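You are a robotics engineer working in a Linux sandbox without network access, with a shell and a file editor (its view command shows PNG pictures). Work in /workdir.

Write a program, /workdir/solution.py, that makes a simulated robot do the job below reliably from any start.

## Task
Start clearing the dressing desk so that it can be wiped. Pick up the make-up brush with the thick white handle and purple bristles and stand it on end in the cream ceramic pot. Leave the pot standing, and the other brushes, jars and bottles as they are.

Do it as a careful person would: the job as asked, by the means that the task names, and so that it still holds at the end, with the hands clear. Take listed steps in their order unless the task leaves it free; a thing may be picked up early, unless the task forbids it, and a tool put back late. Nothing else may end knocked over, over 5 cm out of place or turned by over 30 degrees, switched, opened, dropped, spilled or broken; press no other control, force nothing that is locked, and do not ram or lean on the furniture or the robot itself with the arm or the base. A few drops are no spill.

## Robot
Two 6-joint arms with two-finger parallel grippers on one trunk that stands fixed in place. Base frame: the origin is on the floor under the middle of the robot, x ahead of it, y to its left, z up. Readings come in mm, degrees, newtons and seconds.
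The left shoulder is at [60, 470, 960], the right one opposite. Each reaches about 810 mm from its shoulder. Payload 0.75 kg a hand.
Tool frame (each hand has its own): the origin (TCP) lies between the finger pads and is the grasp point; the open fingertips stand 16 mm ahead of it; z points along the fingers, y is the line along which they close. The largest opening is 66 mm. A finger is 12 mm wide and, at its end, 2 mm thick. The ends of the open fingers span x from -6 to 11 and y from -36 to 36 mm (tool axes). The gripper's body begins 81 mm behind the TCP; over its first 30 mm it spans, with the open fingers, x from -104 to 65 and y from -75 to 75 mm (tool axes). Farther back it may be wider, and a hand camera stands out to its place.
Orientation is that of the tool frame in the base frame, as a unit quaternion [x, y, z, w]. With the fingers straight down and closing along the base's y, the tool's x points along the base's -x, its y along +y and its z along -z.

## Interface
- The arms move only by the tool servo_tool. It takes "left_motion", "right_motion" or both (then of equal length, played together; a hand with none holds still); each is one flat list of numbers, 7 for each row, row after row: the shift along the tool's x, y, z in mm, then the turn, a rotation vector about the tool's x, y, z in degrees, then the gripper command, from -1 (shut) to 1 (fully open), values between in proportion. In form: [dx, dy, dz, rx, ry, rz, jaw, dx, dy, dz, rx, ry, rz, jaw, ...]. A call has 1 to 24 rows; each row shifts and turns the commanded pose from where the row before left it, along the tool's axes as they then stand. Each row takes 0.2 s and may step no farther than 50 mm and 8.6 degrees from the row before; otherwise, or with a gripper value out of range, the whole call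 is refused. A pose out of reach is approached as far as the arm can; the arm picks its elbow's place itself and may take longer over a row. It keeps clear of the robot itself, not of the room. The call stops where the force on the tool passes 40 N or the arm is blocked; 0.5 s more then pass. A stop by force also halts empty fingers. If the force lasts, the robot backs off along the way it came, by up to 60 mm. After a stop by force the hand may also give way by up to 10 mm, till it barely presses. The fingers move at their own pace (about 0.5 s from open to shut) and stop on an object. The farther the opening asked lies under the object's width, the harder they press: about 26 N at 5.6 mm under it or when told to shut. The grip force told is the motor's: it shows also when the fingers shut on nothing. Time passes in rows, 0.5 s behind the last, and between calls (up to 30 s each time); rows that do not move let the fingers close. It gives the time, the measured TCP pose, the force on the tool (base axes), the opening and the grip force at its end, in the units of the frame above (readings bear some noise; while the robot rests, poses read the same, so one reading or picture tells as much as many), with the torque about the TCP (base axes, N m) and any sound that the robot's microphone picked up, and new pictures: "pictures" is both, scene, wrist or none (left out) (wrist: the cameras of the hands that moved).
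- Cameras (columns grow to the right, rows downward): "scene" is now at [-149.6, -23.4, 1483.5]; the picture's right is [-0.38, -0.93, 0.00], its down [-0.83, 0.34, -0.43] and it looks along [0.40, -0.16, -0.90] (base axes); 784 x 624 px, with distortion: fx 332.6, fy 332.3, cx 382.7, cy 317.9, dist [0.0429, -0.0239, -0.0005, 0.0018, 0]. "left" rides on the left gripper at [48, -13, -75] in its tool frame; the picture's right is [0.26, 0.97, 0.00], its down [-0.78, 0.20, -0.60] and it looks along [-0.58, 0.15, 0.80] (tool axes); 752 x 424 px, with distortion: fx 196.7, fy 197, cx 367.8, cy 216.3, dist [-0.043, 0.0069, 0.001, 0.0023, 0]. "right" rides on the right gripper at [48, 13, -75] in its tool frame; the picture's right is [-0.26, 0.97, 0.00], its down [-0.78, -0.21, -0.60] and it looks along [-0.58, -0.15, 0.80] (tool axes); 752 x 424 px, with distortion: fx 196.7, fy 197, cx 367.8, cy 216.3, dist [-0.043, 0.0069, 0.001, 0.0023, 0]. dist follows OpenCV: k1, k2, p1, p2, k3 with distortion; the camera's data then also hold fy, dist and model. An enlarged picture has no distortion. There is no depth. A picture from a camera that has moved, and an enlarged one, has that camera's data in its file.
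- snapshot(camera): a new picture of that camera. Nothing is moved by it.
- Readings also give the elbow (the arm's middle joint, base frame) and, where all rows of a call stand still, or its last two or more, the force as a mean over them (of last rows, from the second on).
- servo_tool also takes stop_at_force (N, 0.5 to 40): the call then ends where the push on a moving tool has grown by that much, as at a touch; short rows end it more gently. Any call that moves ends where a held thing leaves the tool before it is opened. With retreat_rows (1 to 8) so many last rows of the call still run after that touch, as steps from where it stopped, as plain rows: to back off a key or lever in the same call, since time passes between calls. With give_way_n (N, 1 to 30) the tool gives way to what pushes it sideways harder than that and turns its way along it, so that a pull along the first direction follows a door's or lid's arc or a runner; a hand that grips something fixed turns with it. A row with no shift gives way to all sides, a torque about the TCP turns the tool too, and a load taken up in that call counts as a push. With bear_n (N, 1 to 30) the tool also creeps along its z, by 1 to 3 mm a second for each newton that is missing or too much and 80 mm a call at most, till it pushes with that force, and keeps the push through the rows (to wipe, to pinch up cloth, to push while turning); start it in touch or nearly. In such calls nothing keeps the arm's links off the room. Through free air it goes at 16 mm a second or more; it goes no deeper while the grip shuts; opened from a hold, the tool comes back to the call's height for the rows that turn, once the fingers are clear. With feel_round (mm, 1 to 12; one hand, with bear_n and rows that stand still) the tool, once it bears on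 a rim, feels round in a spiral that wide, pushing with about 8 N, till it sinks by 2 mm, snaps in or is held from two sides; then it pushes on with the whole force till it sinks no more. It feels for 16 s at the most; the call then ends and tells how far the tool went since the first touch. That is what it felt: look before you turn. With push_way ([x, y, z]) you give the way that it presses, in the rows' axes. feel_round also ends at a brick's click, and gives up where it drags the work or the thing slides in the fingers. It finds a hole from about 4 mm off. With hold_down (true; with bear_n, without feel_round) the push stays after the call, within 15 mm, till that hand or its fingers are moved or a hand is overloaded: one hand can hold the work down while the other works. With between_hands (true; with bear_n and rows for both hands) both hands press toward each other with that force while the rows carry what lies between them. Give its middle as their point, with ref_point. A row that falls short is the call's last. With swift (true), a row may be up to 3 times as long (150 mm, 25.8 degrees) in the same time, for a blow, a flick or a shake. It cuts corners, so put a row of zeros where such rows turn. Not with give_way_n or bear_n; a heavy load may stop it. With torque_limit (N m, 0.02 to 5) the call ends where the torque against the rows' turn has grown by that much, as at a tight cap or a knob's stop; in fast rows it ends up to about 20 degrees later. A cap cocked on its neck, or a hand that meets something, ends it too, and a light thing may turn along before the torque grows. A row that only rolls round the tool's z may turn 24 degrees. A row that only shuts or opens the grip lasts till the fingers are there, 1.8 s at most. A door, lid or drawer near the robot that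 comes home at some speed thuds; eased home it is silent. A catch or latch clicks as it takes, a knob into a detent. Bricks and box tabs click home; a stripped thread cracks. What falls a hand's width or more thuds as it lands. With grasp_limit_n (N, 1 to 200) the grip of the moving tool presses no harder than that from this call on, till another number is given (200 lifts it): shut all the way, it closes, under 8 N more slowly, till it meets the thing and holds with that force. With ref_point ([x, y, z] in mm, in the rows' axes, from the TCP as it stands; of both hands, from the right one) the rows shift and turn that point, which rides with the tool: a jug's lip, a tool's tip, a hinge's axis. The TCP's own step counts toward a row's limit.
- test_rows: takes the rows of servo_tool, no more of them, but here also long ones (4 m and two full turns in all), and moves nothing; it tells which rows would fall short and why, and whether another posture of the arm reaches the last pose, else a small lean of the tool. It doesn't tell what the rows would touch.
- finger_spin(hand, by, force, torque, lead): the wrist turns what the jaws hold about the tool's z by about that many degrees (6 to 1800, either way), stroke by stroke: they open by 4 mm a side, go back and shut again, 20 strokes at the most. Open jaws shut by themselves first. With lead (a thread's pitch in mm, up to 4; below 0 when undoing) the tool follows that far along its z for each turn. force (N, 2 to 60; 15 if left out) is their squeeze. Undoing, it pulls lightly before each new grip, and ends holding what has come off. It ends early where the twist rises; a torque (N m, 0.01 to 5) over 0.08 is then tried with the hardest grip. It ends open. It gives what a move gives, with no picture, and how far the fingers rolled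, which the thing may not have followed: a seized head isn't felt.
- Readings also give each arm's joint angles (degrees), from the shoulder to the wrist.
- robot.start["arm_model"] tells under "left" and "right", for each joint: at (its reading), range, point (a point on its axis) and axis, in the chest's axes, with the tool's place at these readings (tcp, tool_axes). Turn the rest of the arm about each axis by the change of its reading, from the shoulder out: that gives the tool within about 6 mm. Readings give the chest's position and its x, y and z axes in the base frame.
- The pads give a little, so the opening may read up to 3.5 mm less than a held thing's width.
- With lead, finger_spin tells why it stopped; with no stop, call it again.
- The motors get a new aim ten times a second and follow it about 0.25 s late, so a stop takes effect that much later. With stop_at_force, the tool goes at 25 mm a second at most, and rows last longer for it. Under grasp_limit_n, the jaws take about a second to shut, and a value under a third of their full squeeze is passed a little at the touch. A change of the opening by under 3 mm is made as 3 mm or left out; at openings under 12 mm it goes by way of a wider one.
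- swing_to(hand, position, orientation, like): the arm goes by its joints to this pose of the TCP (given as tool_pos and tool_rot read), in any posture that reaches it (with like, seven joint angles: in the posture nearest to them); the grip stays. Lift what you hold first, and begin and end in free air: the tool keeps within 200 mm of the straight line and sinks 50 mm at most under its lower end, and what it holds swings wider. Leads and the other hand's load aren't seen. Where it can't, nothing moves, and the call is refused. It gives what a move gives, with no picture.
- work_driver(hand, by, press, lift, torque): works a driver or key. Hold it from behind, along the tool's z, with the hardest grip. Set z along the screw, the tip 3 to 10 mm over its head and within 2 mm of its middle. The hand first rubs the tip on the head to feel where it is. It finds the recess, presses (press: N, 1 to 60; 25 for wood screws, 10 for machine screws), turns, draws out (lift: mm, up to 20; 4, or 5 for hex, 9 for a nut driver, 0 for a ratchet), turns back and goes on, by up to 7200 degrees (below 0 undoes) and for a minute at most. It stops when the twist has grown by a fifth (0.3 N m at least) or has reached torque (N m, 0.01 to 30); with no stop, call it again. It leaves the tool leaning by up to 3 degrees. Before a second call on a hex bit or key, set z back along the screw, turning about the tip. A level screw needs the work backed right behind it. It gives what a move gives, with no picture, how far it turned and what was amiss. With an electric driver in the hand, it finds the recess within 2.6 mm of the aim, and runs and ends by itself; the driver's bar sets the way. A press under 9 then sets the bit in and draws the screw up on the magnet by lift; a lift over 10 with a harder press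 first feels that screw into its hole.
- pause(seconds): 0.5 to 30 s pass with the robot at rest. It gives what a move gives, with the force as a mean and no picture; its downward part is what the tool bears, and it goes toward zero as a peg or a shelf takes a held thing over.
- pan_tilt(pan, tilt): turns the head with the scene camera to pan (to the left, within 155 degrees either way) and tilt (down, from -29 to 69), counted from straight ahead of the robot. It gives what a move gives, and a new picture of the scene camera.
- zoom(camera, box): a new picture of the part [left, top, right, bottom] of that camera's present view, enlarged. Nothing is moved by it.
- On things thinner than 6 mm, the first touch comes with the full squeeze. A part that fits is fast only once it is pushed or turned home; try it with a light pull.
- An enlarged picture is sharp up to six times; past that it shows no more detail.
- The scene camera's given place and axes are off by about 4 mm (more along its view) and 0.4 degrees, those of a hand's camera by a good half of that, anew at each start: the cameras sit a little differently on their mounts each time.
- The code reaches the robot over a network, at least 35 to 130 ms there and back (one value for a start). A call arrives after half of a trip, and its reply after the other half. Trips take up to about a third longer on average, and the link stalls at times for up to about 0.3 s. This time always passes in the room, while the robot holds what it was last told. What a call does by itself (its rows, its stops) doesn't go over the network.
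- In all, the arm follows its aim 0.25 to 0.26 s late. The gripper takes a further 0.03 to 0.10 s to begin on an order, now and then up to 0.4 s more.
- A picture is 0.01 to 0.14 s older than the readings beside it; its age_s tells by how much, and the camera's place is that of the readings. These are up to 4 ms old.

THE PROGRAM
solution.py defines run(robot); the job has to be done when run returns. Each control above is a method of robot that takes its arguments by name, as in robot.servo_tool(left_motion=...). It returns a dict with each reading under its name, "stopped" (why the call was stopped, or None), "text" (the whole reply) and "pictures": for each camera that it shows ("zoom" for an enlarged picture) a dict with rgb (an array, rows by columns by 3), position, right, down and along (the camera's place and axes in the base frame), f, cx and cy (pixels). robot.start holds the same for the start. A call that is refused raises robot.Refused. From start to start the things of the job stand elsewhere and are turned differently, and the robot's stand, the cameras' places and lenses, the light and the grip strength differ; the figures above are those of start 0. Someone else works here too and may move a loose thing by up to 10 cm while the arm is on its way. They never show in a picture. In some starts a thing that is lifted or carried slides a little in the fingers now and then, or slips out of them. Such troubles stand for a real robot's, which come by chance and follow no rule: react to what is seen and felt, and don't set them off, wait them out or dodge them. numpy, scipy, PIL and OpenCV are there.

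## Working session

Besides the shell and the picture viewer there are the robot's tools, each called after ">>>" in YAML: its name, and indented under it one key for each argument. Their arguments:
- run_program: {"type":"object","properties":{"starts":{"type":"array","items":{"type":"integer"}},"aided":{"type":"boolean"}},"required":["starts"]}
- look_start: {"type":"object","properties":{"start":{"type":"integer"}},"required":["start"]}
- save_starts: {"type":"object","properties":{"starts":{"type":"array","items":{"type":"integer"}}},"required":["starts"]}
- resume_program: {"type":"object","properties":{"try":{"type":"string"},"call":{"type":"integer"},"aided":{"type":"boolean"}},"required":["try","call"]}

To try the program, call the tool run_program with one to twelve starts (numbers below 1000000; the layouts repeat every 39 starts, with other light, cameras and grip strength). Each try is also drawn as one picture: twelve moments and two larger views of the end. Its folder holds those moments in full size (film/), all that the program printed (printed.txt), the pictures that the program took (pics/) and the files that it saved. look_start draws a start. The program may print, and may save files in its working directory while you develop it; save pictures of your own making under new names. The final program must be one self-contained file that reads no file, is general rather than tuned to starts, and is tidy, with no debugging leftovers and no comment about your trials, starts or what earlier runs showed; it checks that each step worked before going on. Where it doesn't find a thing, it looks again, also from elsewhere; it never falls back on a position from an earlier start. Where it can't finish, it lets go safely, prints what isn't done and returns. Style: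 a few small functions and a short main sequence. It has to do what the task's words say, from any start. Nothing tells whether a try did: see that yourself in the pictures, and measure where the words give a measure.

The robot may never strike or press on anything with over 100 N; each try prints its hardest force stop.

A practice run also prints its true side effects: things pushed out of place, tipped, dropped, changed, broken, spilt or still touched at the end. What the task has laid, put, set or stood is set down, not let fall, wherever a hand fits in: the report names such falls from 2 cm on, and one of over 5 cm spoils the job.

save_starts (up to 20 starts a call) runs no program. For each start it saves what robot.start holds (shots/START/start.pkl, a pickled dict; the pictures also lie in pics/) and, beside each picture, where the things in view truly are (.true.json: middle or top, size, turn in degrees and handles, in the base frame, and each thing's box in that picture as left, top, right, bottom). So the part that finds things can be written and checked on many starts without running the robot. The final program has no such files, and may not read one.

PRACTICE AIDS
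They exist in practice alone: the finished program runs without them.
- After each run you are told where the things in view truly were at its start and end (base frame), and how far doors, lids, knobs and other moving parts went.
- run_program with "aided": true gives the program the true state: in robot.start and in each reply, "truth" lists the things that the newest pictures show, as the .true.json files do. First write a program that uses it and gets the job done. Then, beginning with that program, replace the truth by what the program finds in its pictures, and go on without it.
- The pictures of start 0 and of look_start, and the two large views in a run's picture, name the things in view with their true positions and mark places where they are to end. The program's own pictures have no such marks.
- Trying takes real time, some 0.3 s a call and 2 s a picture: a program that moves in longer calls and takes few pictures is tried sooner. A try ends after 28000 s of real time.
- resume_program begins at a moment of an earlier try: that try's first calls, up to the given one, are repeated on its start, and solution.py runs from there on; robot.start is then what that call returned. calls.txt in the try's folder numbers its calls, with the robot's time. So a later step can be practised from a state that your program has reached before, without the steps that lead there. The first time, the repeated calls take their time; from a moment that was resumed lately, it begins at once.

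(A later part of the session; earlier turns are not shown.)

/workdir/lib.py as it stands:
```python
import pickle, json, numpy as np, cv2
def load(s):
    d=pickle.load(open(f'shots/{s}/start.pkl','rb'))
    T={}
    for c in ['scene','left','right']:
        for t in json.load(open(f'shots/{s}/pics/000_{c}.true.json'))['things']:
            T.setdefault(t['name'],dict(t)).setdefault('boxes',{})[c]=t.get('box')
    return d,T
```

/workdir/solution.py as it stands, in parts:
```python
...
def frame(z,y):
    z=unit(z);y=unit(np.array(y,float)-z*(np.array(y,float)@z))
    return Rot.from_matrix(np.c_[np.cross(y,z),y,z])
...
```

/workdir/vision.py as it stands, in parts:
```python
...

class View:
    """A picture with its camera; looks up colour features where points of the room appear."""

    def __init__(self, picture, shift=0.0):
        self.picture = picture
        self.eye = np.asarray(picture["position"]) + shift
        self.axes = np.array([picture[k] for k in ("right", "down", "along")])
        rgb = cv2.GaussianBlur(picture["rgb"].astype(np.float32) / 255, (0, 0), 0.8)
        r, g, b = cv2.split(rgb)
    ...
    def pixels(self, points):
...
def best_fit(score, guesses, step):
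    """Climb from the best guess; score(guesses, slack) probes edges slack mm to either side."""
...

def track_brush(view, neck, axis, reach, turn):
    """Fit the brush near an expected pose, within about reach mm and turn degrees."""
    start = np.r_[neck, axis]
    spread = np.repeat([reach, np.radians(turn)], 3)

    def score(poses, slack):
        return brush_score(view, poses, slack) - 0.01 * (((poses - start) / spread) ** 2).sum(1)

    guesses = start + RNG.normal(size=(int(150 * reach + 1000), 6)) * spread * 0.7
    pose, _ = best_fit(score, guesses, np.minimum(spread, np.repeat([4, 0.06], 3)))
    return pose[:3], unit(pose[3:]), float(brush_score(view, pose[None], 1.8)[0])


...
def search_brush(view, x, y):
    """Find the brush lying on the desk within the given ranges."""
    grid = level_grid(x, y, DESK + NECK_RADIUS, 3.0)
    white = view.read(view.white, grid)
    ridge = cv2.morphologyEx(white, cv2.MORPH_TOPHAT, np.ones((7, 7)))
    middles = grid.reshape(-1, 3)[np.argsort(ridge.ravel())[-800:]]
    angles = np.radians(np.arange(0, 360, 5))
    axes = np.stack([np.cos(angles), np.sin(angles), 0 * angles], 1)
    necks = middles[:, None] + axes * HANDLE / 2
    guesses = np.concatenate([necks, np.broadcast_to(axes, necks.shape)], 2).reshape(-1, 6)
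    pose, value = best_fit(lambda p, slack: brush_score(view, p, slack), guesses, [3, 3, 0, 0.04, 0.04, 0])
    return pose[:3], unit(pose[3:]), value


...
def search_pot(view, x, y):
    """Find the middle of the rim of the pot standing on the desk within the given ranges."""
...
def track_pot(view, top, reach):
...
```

View /workdir/start0/pics/000_scene.png

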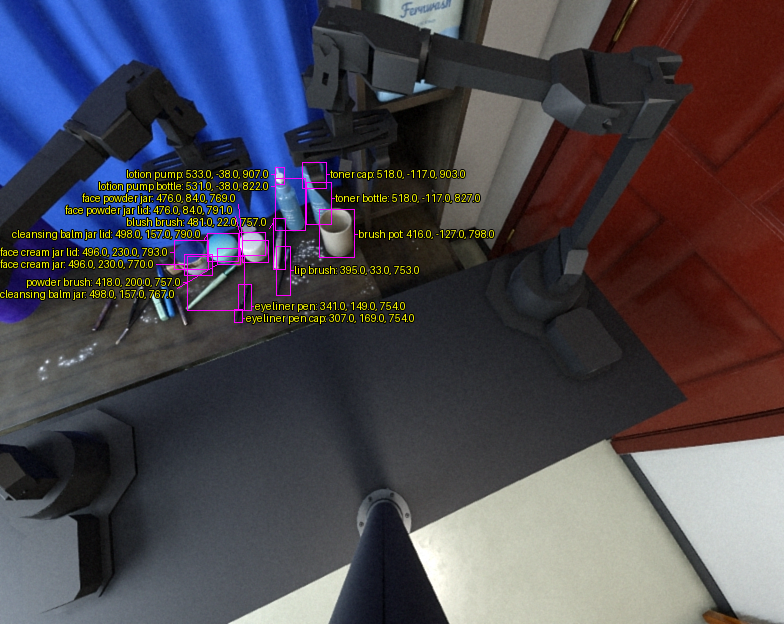

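View /workdir/runs/005_start2/film.png

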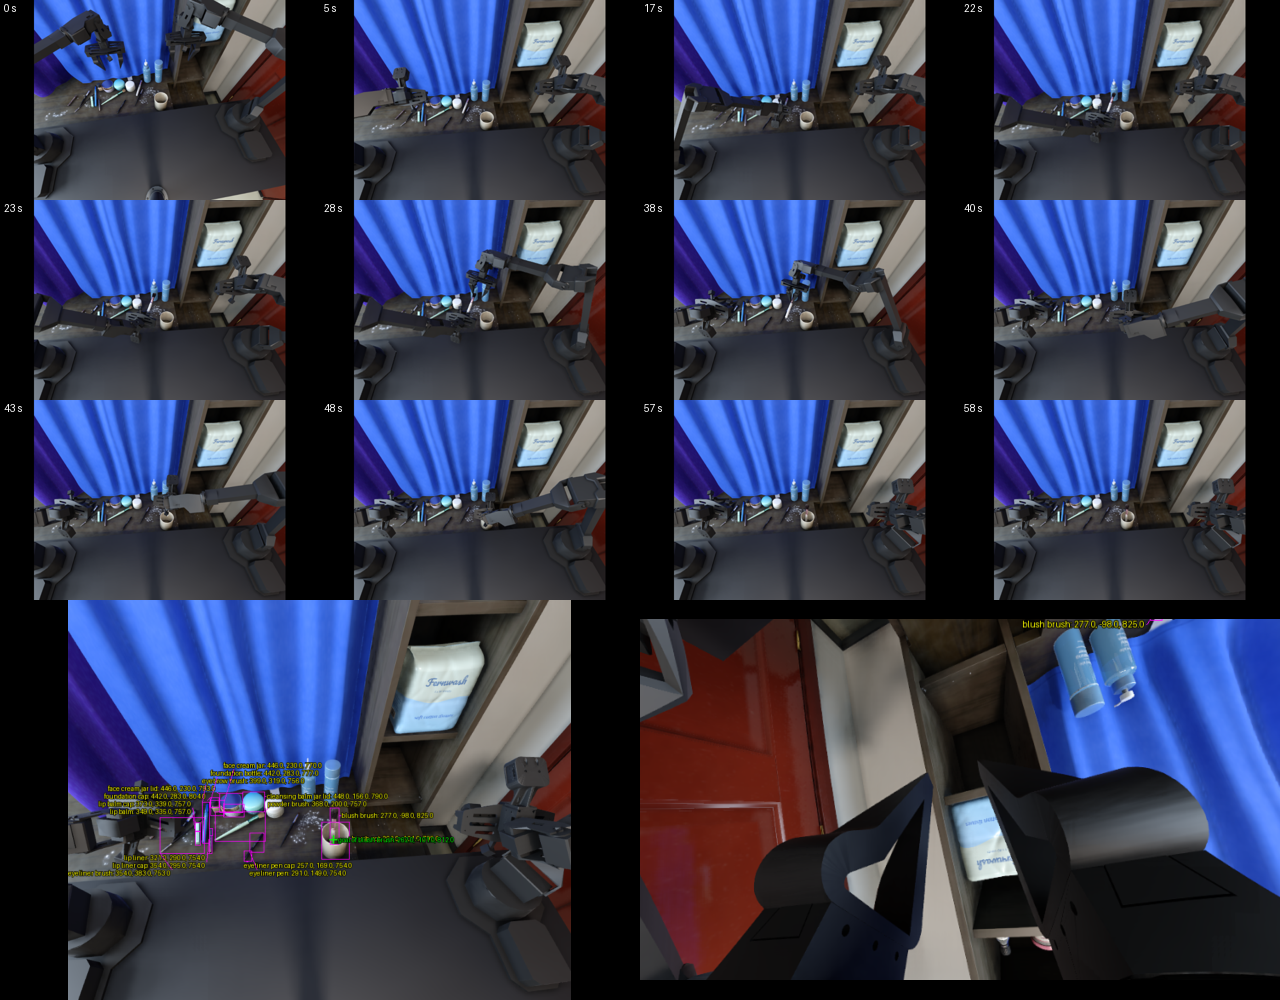

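```bash
cd /workdir && ls runs/005_start2/pics | grep png | tr '\n' ' '; python3 -c "
from lib import *
d,T=load(2)
for k,t in T.items(): print(k,{a:b for a,b in t.items() if a not in('boxes','box','name')})
print({k:v for k,v in d.items() if k not in ('pictures','text')})
"
```

```text
000_left.png 000_right.png 000_scene.png 001_right.png 002_left.png 003_scene.png 004_zoom.png 006_left.png 008_left.png 011_left.png 012_left.png 013_zoom.png 014_left.png 016_left.png 017_zoom.png 022_left.png 022_scene.png 023_zoom.png 025_right.png 026_right.png 030_right.png 030_scene.png 031_left.png 032_right.png 033_left.png 035_left.png 035_scene.png 036_right.png 037_right.png 037_scene.png 040_right.png 040_scene.png 041_right.png 044_right.png 044_scene.png 045_right.png 046_right.png 047_right.png 048_right.png 049_right.png 050_right.png 052_right.png 052_scene.png 053_zoom.png blush brush {'centre': [431.0, 21.0, 757.0], 'size': [16.0, 22.0, 161.0], 'yaw': 160.0, 'tilt': 89, 'foot_top_z': [748.0, 766.0]}
brush pot {'centre': [258.0, -97.0, 798.0], 'size': [80.0, 78.0, 95.0], 'yaw': 112.0, 'tilt': 0, 'foot_top_z': [750.0, 845.0]}
toner cap {'centre': [468.0, -117.0, 903.0], 'size': [51.0, 51.0, 37.0], 'yaw': -90.0, 'tilt': 0, 'foot_top_z': [885.0, 922.0]}
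lotion pump {'centre': [483.0, -39.0, 907.0], 'handles': [[481.0, -38.0, 915.0]], 'moves': 'slides', 'axis': [0.0, 0.0, -1.0], 'now': -0.0, 'shut_open': [0.0, 9.0]}
tissue pack {'centre': [506.0, -362.0, 1144.0], 'size': [171.0, 129.0, 200.0], 'yaw': -89.0, 'tilt': 0, 'foot_top_z': [1044.0, 1244.0]}
face powder jar lid {'centre': [426.0, 84.0, 791.0], 'size': [61.0, 61.0, 18.0], 'yaw': -100.0, 'tilt': 0, 'foot_top_z': [782.0, 800.0]}
cleansing balm jar lid {'centre': [448.0, 156.0, 790.0], 'size': [74.0, 74.0, 24.0], 'yaw': -90.0, 'tilt': 0, 'foot_top_z': [778.0, 802.0]}
face cream jar lid {'centre': [446.0, 230.0, 793.0], 'size': [73.0, 73.0, 18.0], 'yaw': -70.0, 'tilt': 0, 'foot_top_z': [784.0, 802.0]}
eyeliner pen {'centre': [291.0, 149.0, 754.0], 'size': [8.0, 8.0, 99.0], 'yaw': -34.0, 'tilt': 90, 'foot_top_z': [750.0, 758.0]}
face powder jar {'centre': [426.0, 84.0, 769.0], 'size': [62.0, 62.0, 39.0], 'yaw': -100.0, 'tilt': 0, 'foot_top_z': [750.0, 789.0]}
powder brush {'centre': [368.0, 200.0, 757.0], 'size': [21.0, 21.0, 182.0], 'yaw': 120.0, 'tilt': 87, 'foot_top_z': [742.0, 771.0]}
cleansing balm jar {'centre': [448.0, 156.0, 767.0], 'size': [64.0, 64.0, 35.0], 'yaw': -90.0, 'tilt': 0, 'foot_top_z': [750.0, 785.0]}
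eyeliner pen cap {'centre': [257.0, 169.0, 754.0], 'size': [8.0, 8.0, 31.0], 'yaw': -30.0, 'tilt': 90, 'foot_top_z': [750.0, 758.0]}
foundation cap {'centre': [442.0, 283.0, 804.0], 'size': [23.0, 23.0, 23.0], 'yaw': -84.0, 'tilt': 0, 'foot_top_z': [792.0, 815.0]}
lip brush {'centre': [345.0, 33.0, 753.0], 'size': [7.0, 7.0, 150.0], 'yaw': 153.0, 'tilt': 89, 'foot_top_z': [749.0, 758.0]}
face cream jar {'centre': [446.0, 230.0, 770.0], 'size': [70.0, 70.0, 41.0], 'yaw': -70.0, 'tilt': 0, 'foot_top_z': [750.0, 791.0]}
{'stopped': None, 'time': 0.0, 'left_tool_pos': [331.6, 124.5, 1056.9], 'left_tool_rot': [0.0, 1.0, 0.004, -0.003], 'left_force': [0.0, -0.7, -0.3], 'left_torque': [0.01, 0.05, 0.01], 'left_gripper_width': 66.0, 'left_finger_force': 0.1, 'left_joint angles': [51.8, 16.6, 0.0, 68.3, 0.1, 95.7, 51.8], 'left_elbow': [148.8, 358.0, 1230.1], 'right_tool_pos': [300.2, -188.9, 1090.8], 'right_tool_rot': [-0.001, 1.0, -0.004, -0.003], 'right_force': [-0.6, -0.4, -0.6], 'right_torque': [0.05, -0.02, 0.02], 'right_gripper_width': 66.0, 'right_finger_force': 0.1, 'right_joint angles': [49.6, 2.8, 0.0, 80.8, 0.0, 97.1, 49.4], 'right_elbow': [108.1, -414.0, 1257.0], 'chest position': [0.1, -0.0, 960.1], 'chest axes': [[1.0, -0.0002, 0.0], [0.0002, 1.0, 0.0], [0.0, 0.0, 1.0]], 'head pan, tilt': [-9.2, 59.4], 'arm_model': {'left': {'at': [51.79, 16.64, 0.0, 68.33, 0.09, 95.69, 51.78], 'range': [[-175.0, 175.0], [-104.0, 70.0], [0.0, 0.0], [2.0, 178.0], [-175.0, 175.0], [-105.0, 126.0], [-175.0, 175.0]], 'point': [[60.0, 470.0, -48.0], [60.0, 470.0, 0.0], [60.0, 470.0, 0.0], [148.4, 357.7, 270.4], [271.7, 201.1, 287.9], [333.3, 122.8, 296.6], [332.4, 123.7, 191.9]], 'axis': [[0.0, 0.0, -1.0], [0.7857, 0.6186, 0.0], [0.0, 0.0, 0.0], [0.7857, 0.6186, 0.0], [-0.6162, 0.7827, -0.0875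], [0.7858, 0.6184, -0.0016], [0.0085, -0.0082, 0.9999]], 'slides': [False, False, False, False, False, False, False], 'tcp': [331.7, 124.5, 96.9], 'tool_axes': [[-1.0, -0.0005, 0.0077], [-0.0004, 1.0, 0.0082], [-0.0077, 0.0082, -0.9999]]}, 'right': {'at': [49.56, 2.77, 0.0, 80.77, -0.03, 97.12, 49.43], 'range': [[-175.0, 175.0], [-104.0, 70.0], [0.0, 0.0], [2.0, 178.0], [-175.0, 175.0], [-105.0, 126.0], [-175.0, 175.0]], 'point': [[60.0, -470.0, -48.1], [60.0, -470.0, 0.0], [60.0, -470.0, 0.0], [108.0, -413.7, 296.8], [236.9, -262.5, 319.3], [301.3, -186.8, 330.6], [300.6, -187.8, 225.8]], 'axis': [[0.0, 0.0, 1.0], [-0.7611, 0.6486, 0.0], [0.0, 0.0, 0.0], [-0.7611, 0.6486, 0.0], [0.6445, 0.7562, 0.1126], [-0.7611, 0.6487, -0.0005], [-0.007, -0.009, -0.9999]], 'slides': [False, False, False, False, False, False, False], 'tcp': [300.0, -188.6, 130.8], 'tool_axes': [[-1.0, -0.0013, 0.0062], [-0.0014, 1.0, -0.009], [-0.0062, -0.009, -0.9999]]}}}
```

```bash
cd /workdir && python3 - <<'E'
from lib import *
np.set_printoptions(suppress=True,linewidth=200)
b=np.array([np.cos(np.radians(-20)),np.sin(np.radians(-20)),0]); l=np.array([-b[1],b[0],0])
for s in range(39):
    d,T=load(s); c=np.array(T['blush brush']['centre']); p=np.array(T['brush pot']['centre'])
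    print(s,c[:2],p[:2],np.round([(p-c)@b,(p-c)@l]),np.round(d['left_tool_pos']),np.round(d['right_tool_pos']),np.round(d['right_tool_rot'],1))
print(d['pictures']['left'].keys())
E
sed -n 1,12p runs/005_start2/calls.txt | cut -c1-200
```

```text
0 [481.  22.] [ 416. -127.] [ -10. -162.] [ 346.   71. 1030.] [ 261. -128. 1079.] [ 0.  1. -0. -0.]
1 [431. -79.] [ 326. -193.] [ -60. -143.] [ 354.   18. 1029.] [ 322. -268. 1130.] [ 0.  1. -0. -0.]
2 [431.  21.] [258. -97.] [-122. -170.] [ 332.  124. 1057.] [ 300. -189. 1091.] [-0.  1. -0. -0.]
3 [481. -29.] [ 272. -132.] [-161. -168.] [ 279.   76. 1054.] [ 276. -222. 1162.] [ 0.  1. -0. -0.]
4 [531.  22.] [ 338. -126.] [-131. -205.] [ 340.   99. 1030.] [ 362. -209. 1031.] [-0.  1. -0. -0.]
5 [531. -29.] [ 316. -162.] [-157. -199.] [ 345.   80. 1030.] [ 294. -198. 1122.] [ 0.  1. -0. -0.]
6 [481.  21.] [ 307. -112.] [-118. -184.] [ 339.  104. 1030.] [ 309. -173. 1032.] [ 0.  1. -0. -0.]
7 [481. -28.] [ 296. -126.] [-140. -155.] [ 347.   71. 1030.] [ 352. -227. 1052.] [-0.  1. -0. -0.]
8 [481. -29.] [ 285. -144.] [-145. -175.] [ 353.   32. 1029.] [ 334. -251. 1058.] [-0.  1. -0. -0.]
9 [481. -79.] [ 305. -188.] [-128. -163.] [ 391.  618. 1028.] [ 369. -291. 1110.] [-0.  1. -0. -0.]
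10 [481. -29.] [ 337. -141.] [ -97. -154.] [ 352.   44. 1030.] [ 308. -175. 1085.] [ 0.  1. -0. -0.]
11 [481. -29.] [ 376. -175.] [ -49. -173.] [ 348.   68. 1030.] [ 334. -252. 1066.] [-0.  1. -0. -0.]
12 [481. -78.] [ 328. -243.] [ -87. -207.] [ 398.  601. 1025.] [ 345. -344. 1063.] [-0.  1. -0. -0.]
13 [531. -78.] [ 385. -209.] [ -92. -173.] [ 285.   56. 1065.] [ 342. -330. 1116.] [ 0.  1. -0. -0.]
14 [481. -78.] [ 299. -224.] [-121. -199.] [ 290.   16. 1066.] [ 310. -326. 1082.] [-0.  1. -0. -0.]
15 [531. -28.] [ 361. -183.] [-107. -204.] [ 281.   76. 1082.] [ 382. -326. 1098.] [-0.  1. -0. -0.]
16 [531. -29.] [317. -54.] [-193.  -97.] [ 274.   95. 1059.] [ 366. -203. 1031.] [ 0.  1. -0. -0.]
17 [531. -79.] [ 386. -231.] [ -84. -192.] [ 287.   46. 1092.] [ 316. -273. 1100.] [ 0.  1. -0. -0.]
18 [481. -79.] [ 411. -223.] [ -17. -159.] [ 290.    3. 1029.] [ 316. -275. 1134.] [ 0.  1. -0. -0.]
19 [431. -79.] [ 255. -178.] [-132. -153.] [ 352.   46. 1029.] [ 283. -308. 1121.] [ 0.  1. -0. -0.]
20 [481. -29.] [ 290. -167.] [-132. -195.] [ 343.   90. 1031.] [ 319. -271. 1136.] [ 0.  1. -0. -0.]
21 [431. -29.] [ 320. -172.] [ -55. -172.] [ 287.   42. 1064.] [ 282. -214. 1090.] [-0.  1. -0. -0.]
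22 [431. -79.] [ 355. -216.] [ -25. -155.] [ 290.   -7. 1029.] [ 273. -318. 1084.] [-0.  1. -0. -0.]
23 [481. -29.] [ 269. -143.] [-160. -180.] [ 289.   26. 1066.] [ 294. -199. 1128.] [-0.  1. -0. -0.]
24 [431.  21.] [261. -96.] [-120. -168.] [ 335.  114. 1030.] [ 311. -169. 1066.] [ 0.  1. -0. -0.]
25 [431. -29.] [ 241. -127.] [-145. -157.] [ 342.   91. 1030.] [ 288. -207. 1118.] [-0.  1. -0. -0.]
26 [531. -78.] [ 468. -201.] [ -17. -137.] [ 283.   66. 1066.] [ 348. -232. 1076.] [ 0.  1. -0. -0.]
27 [481. -29.] [ 411. -166.] [ -19. -153.] [ 346.   76. 1030.] [ 339. -245. 1106.] [ 0.  1. -0. -0.]
28 [481. -79.] [ 369. -201.] [ -64. -153.] [ 289.   22. 1079.] [ 272. -226. 1160.] [-0.  1. -0. -0.]
29 [531. -78.] [ 349. -224.] [-121. -199.] [ 352.   42. 1029.] [ 379. -362. 1113.] [-0.  1. -0. -0.]
30 [431. -29.] [ 285. -171.] [ -89. -183.] [ 354.   17. 1029.] [ 282. -214. 1121.] [ 0.  1. -0. -0.]
31 [431.  21.] [ 361. -124.] [ -16. -160.] [ 284.   62. 1074.] [ 308. -174. 1097.] [ 0.  1. -0. -0.]
32 [431. -78.] [ 326. -229.] [ -47. -178.] [ 353.   28. 1030.] [ 339. -293. 1106.] [-0.  1. -0. -0.]
33 [431. -28.] [ 274. -145.] [-108. -164.] [ 346.   74. 1030.] [ 273. -226. 1142.] [ 0.  1. -0. -0.]
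34 [431. -28.] [ 354. -171.] [ -23. -161.] [ 351.   47. 1029.] [ 281. -216. 1130.] [-0.  1. -0. -0.]
35 [531.  21.] [382. -84.] [-104. -150.] [ 282.   70. 1093.] [ 321. -150. 1031.] [ 0.  1. -0. -0.]
36 [481.  21.] [ 397. -120.] [ -31. -161.] [ 273.   98. 1057.] [ 306. -178. 1110.] [ 0.  1. -0. -0.]
37 [531. -29.] [ 353. -155.] [-124. -179.] [ 285.   56. 1091.] [ 295. -197. 1129.] [-0.  1. -0. -0.]
38 [431. -79.] [ 230. -224.] [-139. -205.] [ 290.  -18. 1029.] [ 289. -303. 1108.] [ 0.  1. -0. -0.]
dict_keys(['position', 'right', 'down', 'along', 'f', 'cx', 'cy', 'fy', 'dist', 'model', 'age_s', 'rgb'])
1 1.8 s servo_tool
2 3.6 s servo_tool
3 4.7 s pan_tilt
4 4.8 s zoom
5 8.4 s servo_tool
6 11.6 s servo_tool
7 12.8 s servo_tool
8 13.6 s servo_tool
9 14.3 s servo_tool
10 15.1 s servo_tool
11 15.9 s servo_tool
12 16.0 s zoom
```

```bash
cd /workdir && cat > dev.py <<'E'
"""Stand the white-handled make-up brush in the cream pot, bristles up.

One hand lifts the brush by its handle, the other takes it over by the ferrule and sets it in the pot.
Lengths are in mm, angles in degrees; poses are 4 x 4 matrices in the base frame.
"""
from collections import namedtuple

import cv2
import numpy as np
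from scipy.spatial.transform import Rotation as Rot

UP = np.array([0.0, 0.0, 1.0])
DESK = 750.0
DESK_X, DESK_Y = (170, 650), (-330, 330)
HANDLE, FERRULE, LENGTH = 90.5, 128.0, 161.0
FOOT_RADIUS, NECK_RADIUS = 6.2, 6.7
POT_RADIUS, POT_WALL, POT_HEIGHT, POT_FLOOR = 39.0, 3.5, 95.0, 5.0
UPPER_ARM, FOREARM, HAND = 306.0, 300.0, 200.0
JOINT_LAG = np.radians([0.15, 0.85, 0.7, 0.25, 0.25, 0.25])
RNG = np.random.default_rng(0)
np.set_printoptions(suppress=True, precision=1, linewidth=200)  #DBG


class Trouble(Exception):
    """A step did not work out."""


class Brush(namedtuple("Brush", "neck axis")):
    """The point where handle and ferrule meet, and the direction towards the bristles."""

    def at(self, from_foot):
        return self.neck + (from_foot - HANDLE) * self.axis

    def moved(self, pose):
        return Brush(pose[:3, :3] @ self.neck + pose[:3, 3], pose[:3, :3] @ self.axis)


# Geometry

def unit(v):
    return v / np.linalg.norm(v, axis=-1, keepdims=True)


def heading(azimuth, elevation=0.0):
    return Rot.from_euler("ZY", [azimuth, -elevation], degrees=True).apply([1.0, 0.0, 0.0])


def make_pose(position, rotation=Rot.identity()):
    pose = np.eye(4)
    pose[:3, :3], pose[:3, 3] = rotation.as_matrix(), position
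    return pose


def pointing(position, azimuth, dip):
    """The tool pointing ahead and down with its fingers side by side, camera underneath."""
    return make_pose(position, Rot.from_euler("ZY", [azimuth, 90 + dip], degrees=True))


def raised(pose, height):
    return make_pose(height * UP) @ pose


def grip_pose(point, axis, tilt, depth, roll=0.0):
    """The tool holding a rod at point, depth ahead of the TCP, with the camera and the tilt towards axis."""
    across = unit(np.cross(axis, UP))
    upright = Rot.from_matrix(np.c_[axis, across, np.cross(axis, across)])
    return make_pose(point, upright * Rot.from_euler("XY", [roll, tilt], degrees=True)) @ make_pose([-3, 0, -depth])


# Vision

VISION

def finger_offset(view, pose, width):
    """How far the hand camera sits from its stated place, judged by the outline of the fingers."""
    front, back, heel, top = np.array([[8.9, 0, 17.8], [-1.1, 0, 17.8], [-20.2, 5.9, -28.2], [15.2, 13.7, -13.2]])
    points = np.r_[np.linspace(back, heel, 12)[1:-1], np.linspace(front, back, 5)[1:-1],
                   np.linspace(front + [0, 1, 0], top, 12)[1:-1]] + [0, width / 2, 0]
    normals = np.repeat([[-0.6, -0.8, 0], [0, -1, 0], [1, 0, 0.3]], [10, 3, 10], 0)
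    points, normals = (np.r_[a, a * [1, -1, 1]] for a in (points, normals))

    def score(offsets, slack):
        a, b = (view.read(view.bright, (points + d * normals - offsets[:, None]) @ pose[:3, :3].T + pose[:3, 3])
                for d in (0.6 * slack, -0.6 * slack))
        return np.tanh(5 * abs(a - b)).mean(1) - 0.001 * (offsets ** 2).sum(1)

    offset, value = best_fit(score, RNG.normal(size=(3000, 3)) * 2.5, [1, 1, 1])
    print("finger offset", offset, round(value, 2))  #DBG
    return offset


# Arms

class Arm:
    """One arm: keeps track of its commanded pose and makes up for the friction in its joints."""

    def __init__(self, robot, side):
        self.robot, self.side = robot, side
        self.sign = 1 if side == "left" else -1
        self.shoulder = np.array([60.0, 470.0 * self.sign, 960.0])
        self.lag = np.array([JOINT_LAG, JOINT_LAG])
        self.camera_offset = np.zeros(3)
        self.held = None
        self.read(robot.start)
        self.aim, self.opening = self.pose, self.width

    def read(self, reply):
        self.pose = make_pose(reply[self.side + "_tool_pos"], Rot.from_quat(reply[self.side + "_tool_rot"]))
        self.width = reply[self.side + "_gripper_width"]
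        self.time = reply["time"]  #DBG
        self.reply = reply  #DBG

    def joints(self, pose):
        x, y, z = wrist = pose[:3, 3] - HAND * pose[:3, 2] - self.shoulder
        span = np.linalg.norm(wrist)
        upper, fore = (np.arccos(min(1, (a * a + span * span - b * b) / (2 * a * span)))
                       for a, b in ((UPPER_ARM, FOREARM), (FOREARM, UPPER_ARM)))
        waist, dip = np.arctan2(y, x), np.arccos(z / span)
        forearm = Rot.from_euler("ZY", [waist, dip + fore])
        return np.r_[waist, dip - upper, upper + fore, (forearm.inv() * Rot.from_matrix(pose[:3, :3])).as_euler("ZYZ")]

    def forward(self, joints):
        upper, fore = Rot.from_euler("ZY", [joints[:2], [joints[0], joints[1] + joints[2]]])
        tool = fore * Rot.from_euler("ZYZ", joints[3:])
        return make_pose(self.shoulder + upper.apply(UPPER_ARM * UP) + fore.apply(FOREARM * UP) + tool.apply(HAND * UP), tool)

    def path(self, goal, pace):
        """Joint angles along a straight line to goal, with the wrist turning evenly."""
        start, end = self.joints(self.pose), self.joints(goal)
        shift = goal[:3, 3] - self.pose[:3, 3]
        count = int(max(np.linalg.norm(shift) / pace, np.degrees(abs(end - start).sum()) / 5)) + 1
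        steps = [start]
        for part in np.arange(1, count + 1) / count:
            pose = self.forward(start + part * (end - start))
            pose[:3, 3] = self.pose[:3, 3] + part * shift
            steps.append(self.joints(pose))
        return np.array(steps)

    def send(self, aims):
        """Play the commanded poses; tell whether they ran without a stop."""
        rows = []
        for aim in aims:
            step, self.aim = np.linalg.inv(self.aim) @ aim, aim
            turn = Rot.from_matrix(step[:3, :3]).as_rotvec(degrees=True)
            rows += [*step[:3, 3], *turn, self.opening / 33 - 1]
        for first in range(0, len(rows), 7 * 24):
            reply = self.robot.servo_tool(**{self.side + "_motion": [float(v) for v in rows[first:first + 7 * 24]]})
            self.read(reply)
            if reply["stopped"]:
                print("STOP", reply["stopped"])  #DBG
                self.aim = self.pose
                return False
        return True

    def move(self, goal, pace=25, touching=False):
        steps = self.path(goal, pace)
        changes = np.diff(steps, axis=0)
        aims = steps[1:] + np.where(changes > 0, self.lag[0], -self.lag[1]) * (abs(changes) > 2e-4)
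        free = self.send([self.forward(aim) for aim in aims])
        err = np.linalg.inv(goal) @ self.pose  #DBG
        print(f"{self.time:5.1f} {self.side:5s}", self.pose[:3, 3], "err", self.pose[:3, 3] - goal[:3, 3], Rot.from_matrix(err[:3, :3]).as_rotvec(degrees=True), "lag", np.degrees(aims[-1] - self.joints(self.pose)).round(2).tolist(), "w", self.width, "F", self.reply[self.side + "_force"])  #DBG
        if touching:
            return
        if not free:
            raise Trouble(f"the {self.side} arm met something")
        behind = aims[-1] - self.joints(self.pose)
        for row, way in enumerate((1, -1)):
            seen = way * changes[-1] > 2e-4
            self.lag[row, seen] += 0.7 * (np.clip(way * behind, 0, 2.5 * JOINT_LAG) - self.lag[row])[seen]
        if self.held and not holds(self):
            raise Trouble("the brush slipped out of the fingers")

    def grip(self, opening):
        """Let the arm relax where it is and set the fingers' opening."""
        self.send([self.pose])
        self.opening = opening
        if not self.send([self.aim] * 3):
            self.send([self.aim] * 3)
        print(f"{self.time:5.1f} {self.side:5s}", self.pose[:3, 3], "grip", opening, self.width, self.reply[self.side + "_finger_force"])  #DBG

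    def look(self):
        picture = self.robot.snapshot(camera=self.side)["pictures"][self.side]
        return View(picture, self.pose[:3, :3] @ self.camera_offset)

    def park(self):
        self.move(pointing([240, 290 * self.sign, 1050], -10 * self.sign, 50))


def holds(arm):
    return 9 < arm.width < 17


# The job

def survey(robot):
    """Find brush and pot with the scene camera."""
    view = View(robot.pan_tilt(pan=0, tilt=52)["pictures"]["scene"])
    u, v = view.pixels(np.array([[x, y, DESK + 50] for x in DESK_X for y in DESK_Y]))
    reply = robot.zoom(camera="scene", box=[int(u.min()), int(v.min()) - 15, int(u.max()), int(v.max()) + 15])
    view = View(reply["pictures"]["zoom"])
    brush, brush_value = search_brush(view, DESK_X, DESK_Y)
    pot, pot_value = search_pot(view, DESK_X, DESK_Y)
    print("SURVEY", brush.at(80.5), brush.axis * 100, round(brush_value, 2), pot, round(pot_value, 2))  #DBG
    return brush if brush_value > 0.55 else None, pot if pot_value > 0.45 else None


def see_brush(arm, view, expected, reach, turn):
    brush, value = track_brush(view, expected, reach, turn)
    local = brush.moved(np.linalg.inv(arm.pose))  #DBG
    print("   brush", brush.at(80.5), brush.axis * 100, round(value, 2), "d", brush.neck - expected.neck, "local", local.neck, local.axis * 100)  #DBG
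    if value < 0.5:
        raise Trouble("the brush is not where it was")
    return brush


def home_in(arm, brush, grip, heights):
    """Come down on the brush in steps, finding it anew in the hand camera at each."""
    for height in heights:
        arm.move(raised(grip(brush), height), pace=25 if height > 50 else 12)
        brush = see_brush(arm, arm.look(), brush, *((15, 10) if height == heights[0] else (6, 5)))
    return brush


def take_hold(arm, brush):
    arm.grip(0)
    if not holds(arm):
        raise Trouble("the fingers missed the brush")
    arm.held = brush.moved(np.linalg.inv(arm.pose))


def held_brush(arm, view):
    brush = see_brush(arm, view, arm.held.moved(arm.pose), 8, 10)
    arm.held = brush.moved(np.linalg.inv(arm.pose))
    return brush


def pick_up(arm, brush):
    def grip(seen):
        return grip_pose(seen.at(28), unit(seen.axis * [1, 1, 0.5]), 33, 10.5)

    arm.opening = 27
    arm.move(make_pose([-40, 80 * arm.sign, 220]) @ grip(brush))
    brush = home_in(arm, brush, grip, (100, 35, 12, 10))
    arm.move(raised(grip(brush), -3), pace=5, touching=True)
    take_hold(arm, brush)
    arm.move(raised(arm.pose, 15), pace=8)
    arm.move(make_pose(45 * UP - 25 * brush.axis) @ arm.pose, pace=15)


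def hand_over(giver, taker, place):
    def grip(seen):
        return grip_pose(seen.at(108), -seen.axis, 45, 7)

    direction = heading(-25, 20)
    held_brush(giver, giver.look())
    giver.move(grip_pose(place - 80 * direction, direction, 33, 10.5), pace=15)
    brush = held_brush(giver, giver.look())
    taker.opening = 50
    taker.move(pointing(place + [-50, -50, 130], 10, 60))
    brush = home_in(taker, brush, grip, (70, 30, 15))
    taker.move(grip(brush), pace=8)
    take_hold(taker, see_brush(taker, taker.look(), brush, 5, 5))
    giver.held = None
    giver.grip(40)
    giver.move(giver.pose @ make_pose([0, 0, -60]), pace=15)
    giver.park()


def stand_in_pot(arm, pot):
    def upright(height):
        pose = pointing([0, 0, 0], -5, 53)
        return make_pose(pot + height * UP - arm.held.moved(pose).at(0)) @ pose

    held_brush(arm, arm.look())
    arm.move(raised(arm.pose, 60), pace=15)
    for height in (40, 20, -25, -70):
        arm.move(upright(height), pace=15)
        view = arm.look()
        brush = held_brush(arm, view)
        pot, value = track_pot(view, pot, 12)
        print("   pot", pot, round(value, 2), "foot", brush.at(0) - pot)  #DBG
        if value < 0.35:
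            raise Trouble("the pot is not where it was")
    arm.move(upright(POT_FLOOR - POT_HEIGHT - 5), pace=5, touching=True)
    held_brush(arm, arm.look())  #DBG
    arm.held = None
    arm.grip(30)
    arm.move(arm.pose @ make_pose([0, 0, -70]), pace=10)
    arm.look()  #DBG
    arm.move(raised(arm.pose, 60))
    arm.park()


def run(robot):
    left, right = arms = Arm(robot, "left"), Arm(robot, "right")
    for arm in arms:
        arm.move(pointing([240, arm.pose[1, 3], 1060], -10 * arm.sign, 70))
        arm.park()
        arm.camera_offset = finger_offset(arm.look(), arm.pose, arm.width)
    try:
        brush, pot = survey(robot)
        pick_up(left, brush)
        x, y, _ = brush.at(LENGTH / 2)
        hand_over(left, right, np.array([np.clip(x - 110, 330, 400), np.clip(y - 30, -60, -10), 925]))
        stand_in_pot(right, pot)
        survey(robot)
    except Trouble as trouble:
        print("TROUBLE", trouble)
        survey(robot)
        for arm in arms: arm.look()
E
python3 - <<'E'
v=open('/workdir/vision.py').read()
v=v[v.index('class View'):]
v=v.replace('''def track_brush(view, neck, axis, reach, turn):''','''def track_brush(view, expected, reach, turn):''').replace('start = np.r_[neck, axis]','start = np.r_[expected.neck, expected.axis]')
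v=v.replace('return pose[:3], unit(pose[3:]), float','return Brush(pose[:3], unit(pose[3:])), float').replace('return pose[:3], unit(pose[3:]), value','return Brush(pose[:3], unit(pose[3:])), value')
d=open('/workdir/dev.py').read().replace('VISION\n',v+'\n')
open('/workdir/dev.py','w').write(d)
E
cat > fake.py <<'E'
# kinematic dry run: checks reach, row limits
import numpy as np, dev as D
from lib import load
from scipy.spatial.transform import Rotation as Rot
np.set_printoptions(suppress=True,precision=1,linewidth=200)
class R: pass
r=R(); r.start,T=load(2)
for side in('left','right'):
    a=D.Arm(r,side); q=a.joints(a.pose); print(np.degrees(q),r.start[side+'_joint angles'],abs(a.forward(q)-a.pose).max())
print(D.pointing([0,0,0],-10,50), D.grip_pose(np.zeros(3),D.heading(-20),33,10.5))
E
python3 fake.py; cp dev.py solution.py
```

```text
[-51.8  27.8  57.2   0.   95.6 -51.8] [51.8, 16.6, 0.0, 68.3, 0.1, 95.7, 51.8] 2.2737367544323206e-13
[49.5 13.9 69.6 -0.  97.  49.4] [49.6, 2.8, 0.0, 80.8, 0.0, 97.1, 49.4] 2.2737367544323206e-13
[[-0.8  0.2  0.6  0. ]
 [ 0.1  1.  -0.1  0. ]
 [-0.6 -0.  -0.8  0. ]
 [ 0.   0.   0.   1. ]] [[ 0.8 -0.3  0.5 -7.7]
 [-0.3 -0.9 -0.2  2.8]
 [ 0.5 -0.  -0.8  7.2]
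 [ 0.   0.   0.   1. ]]
```

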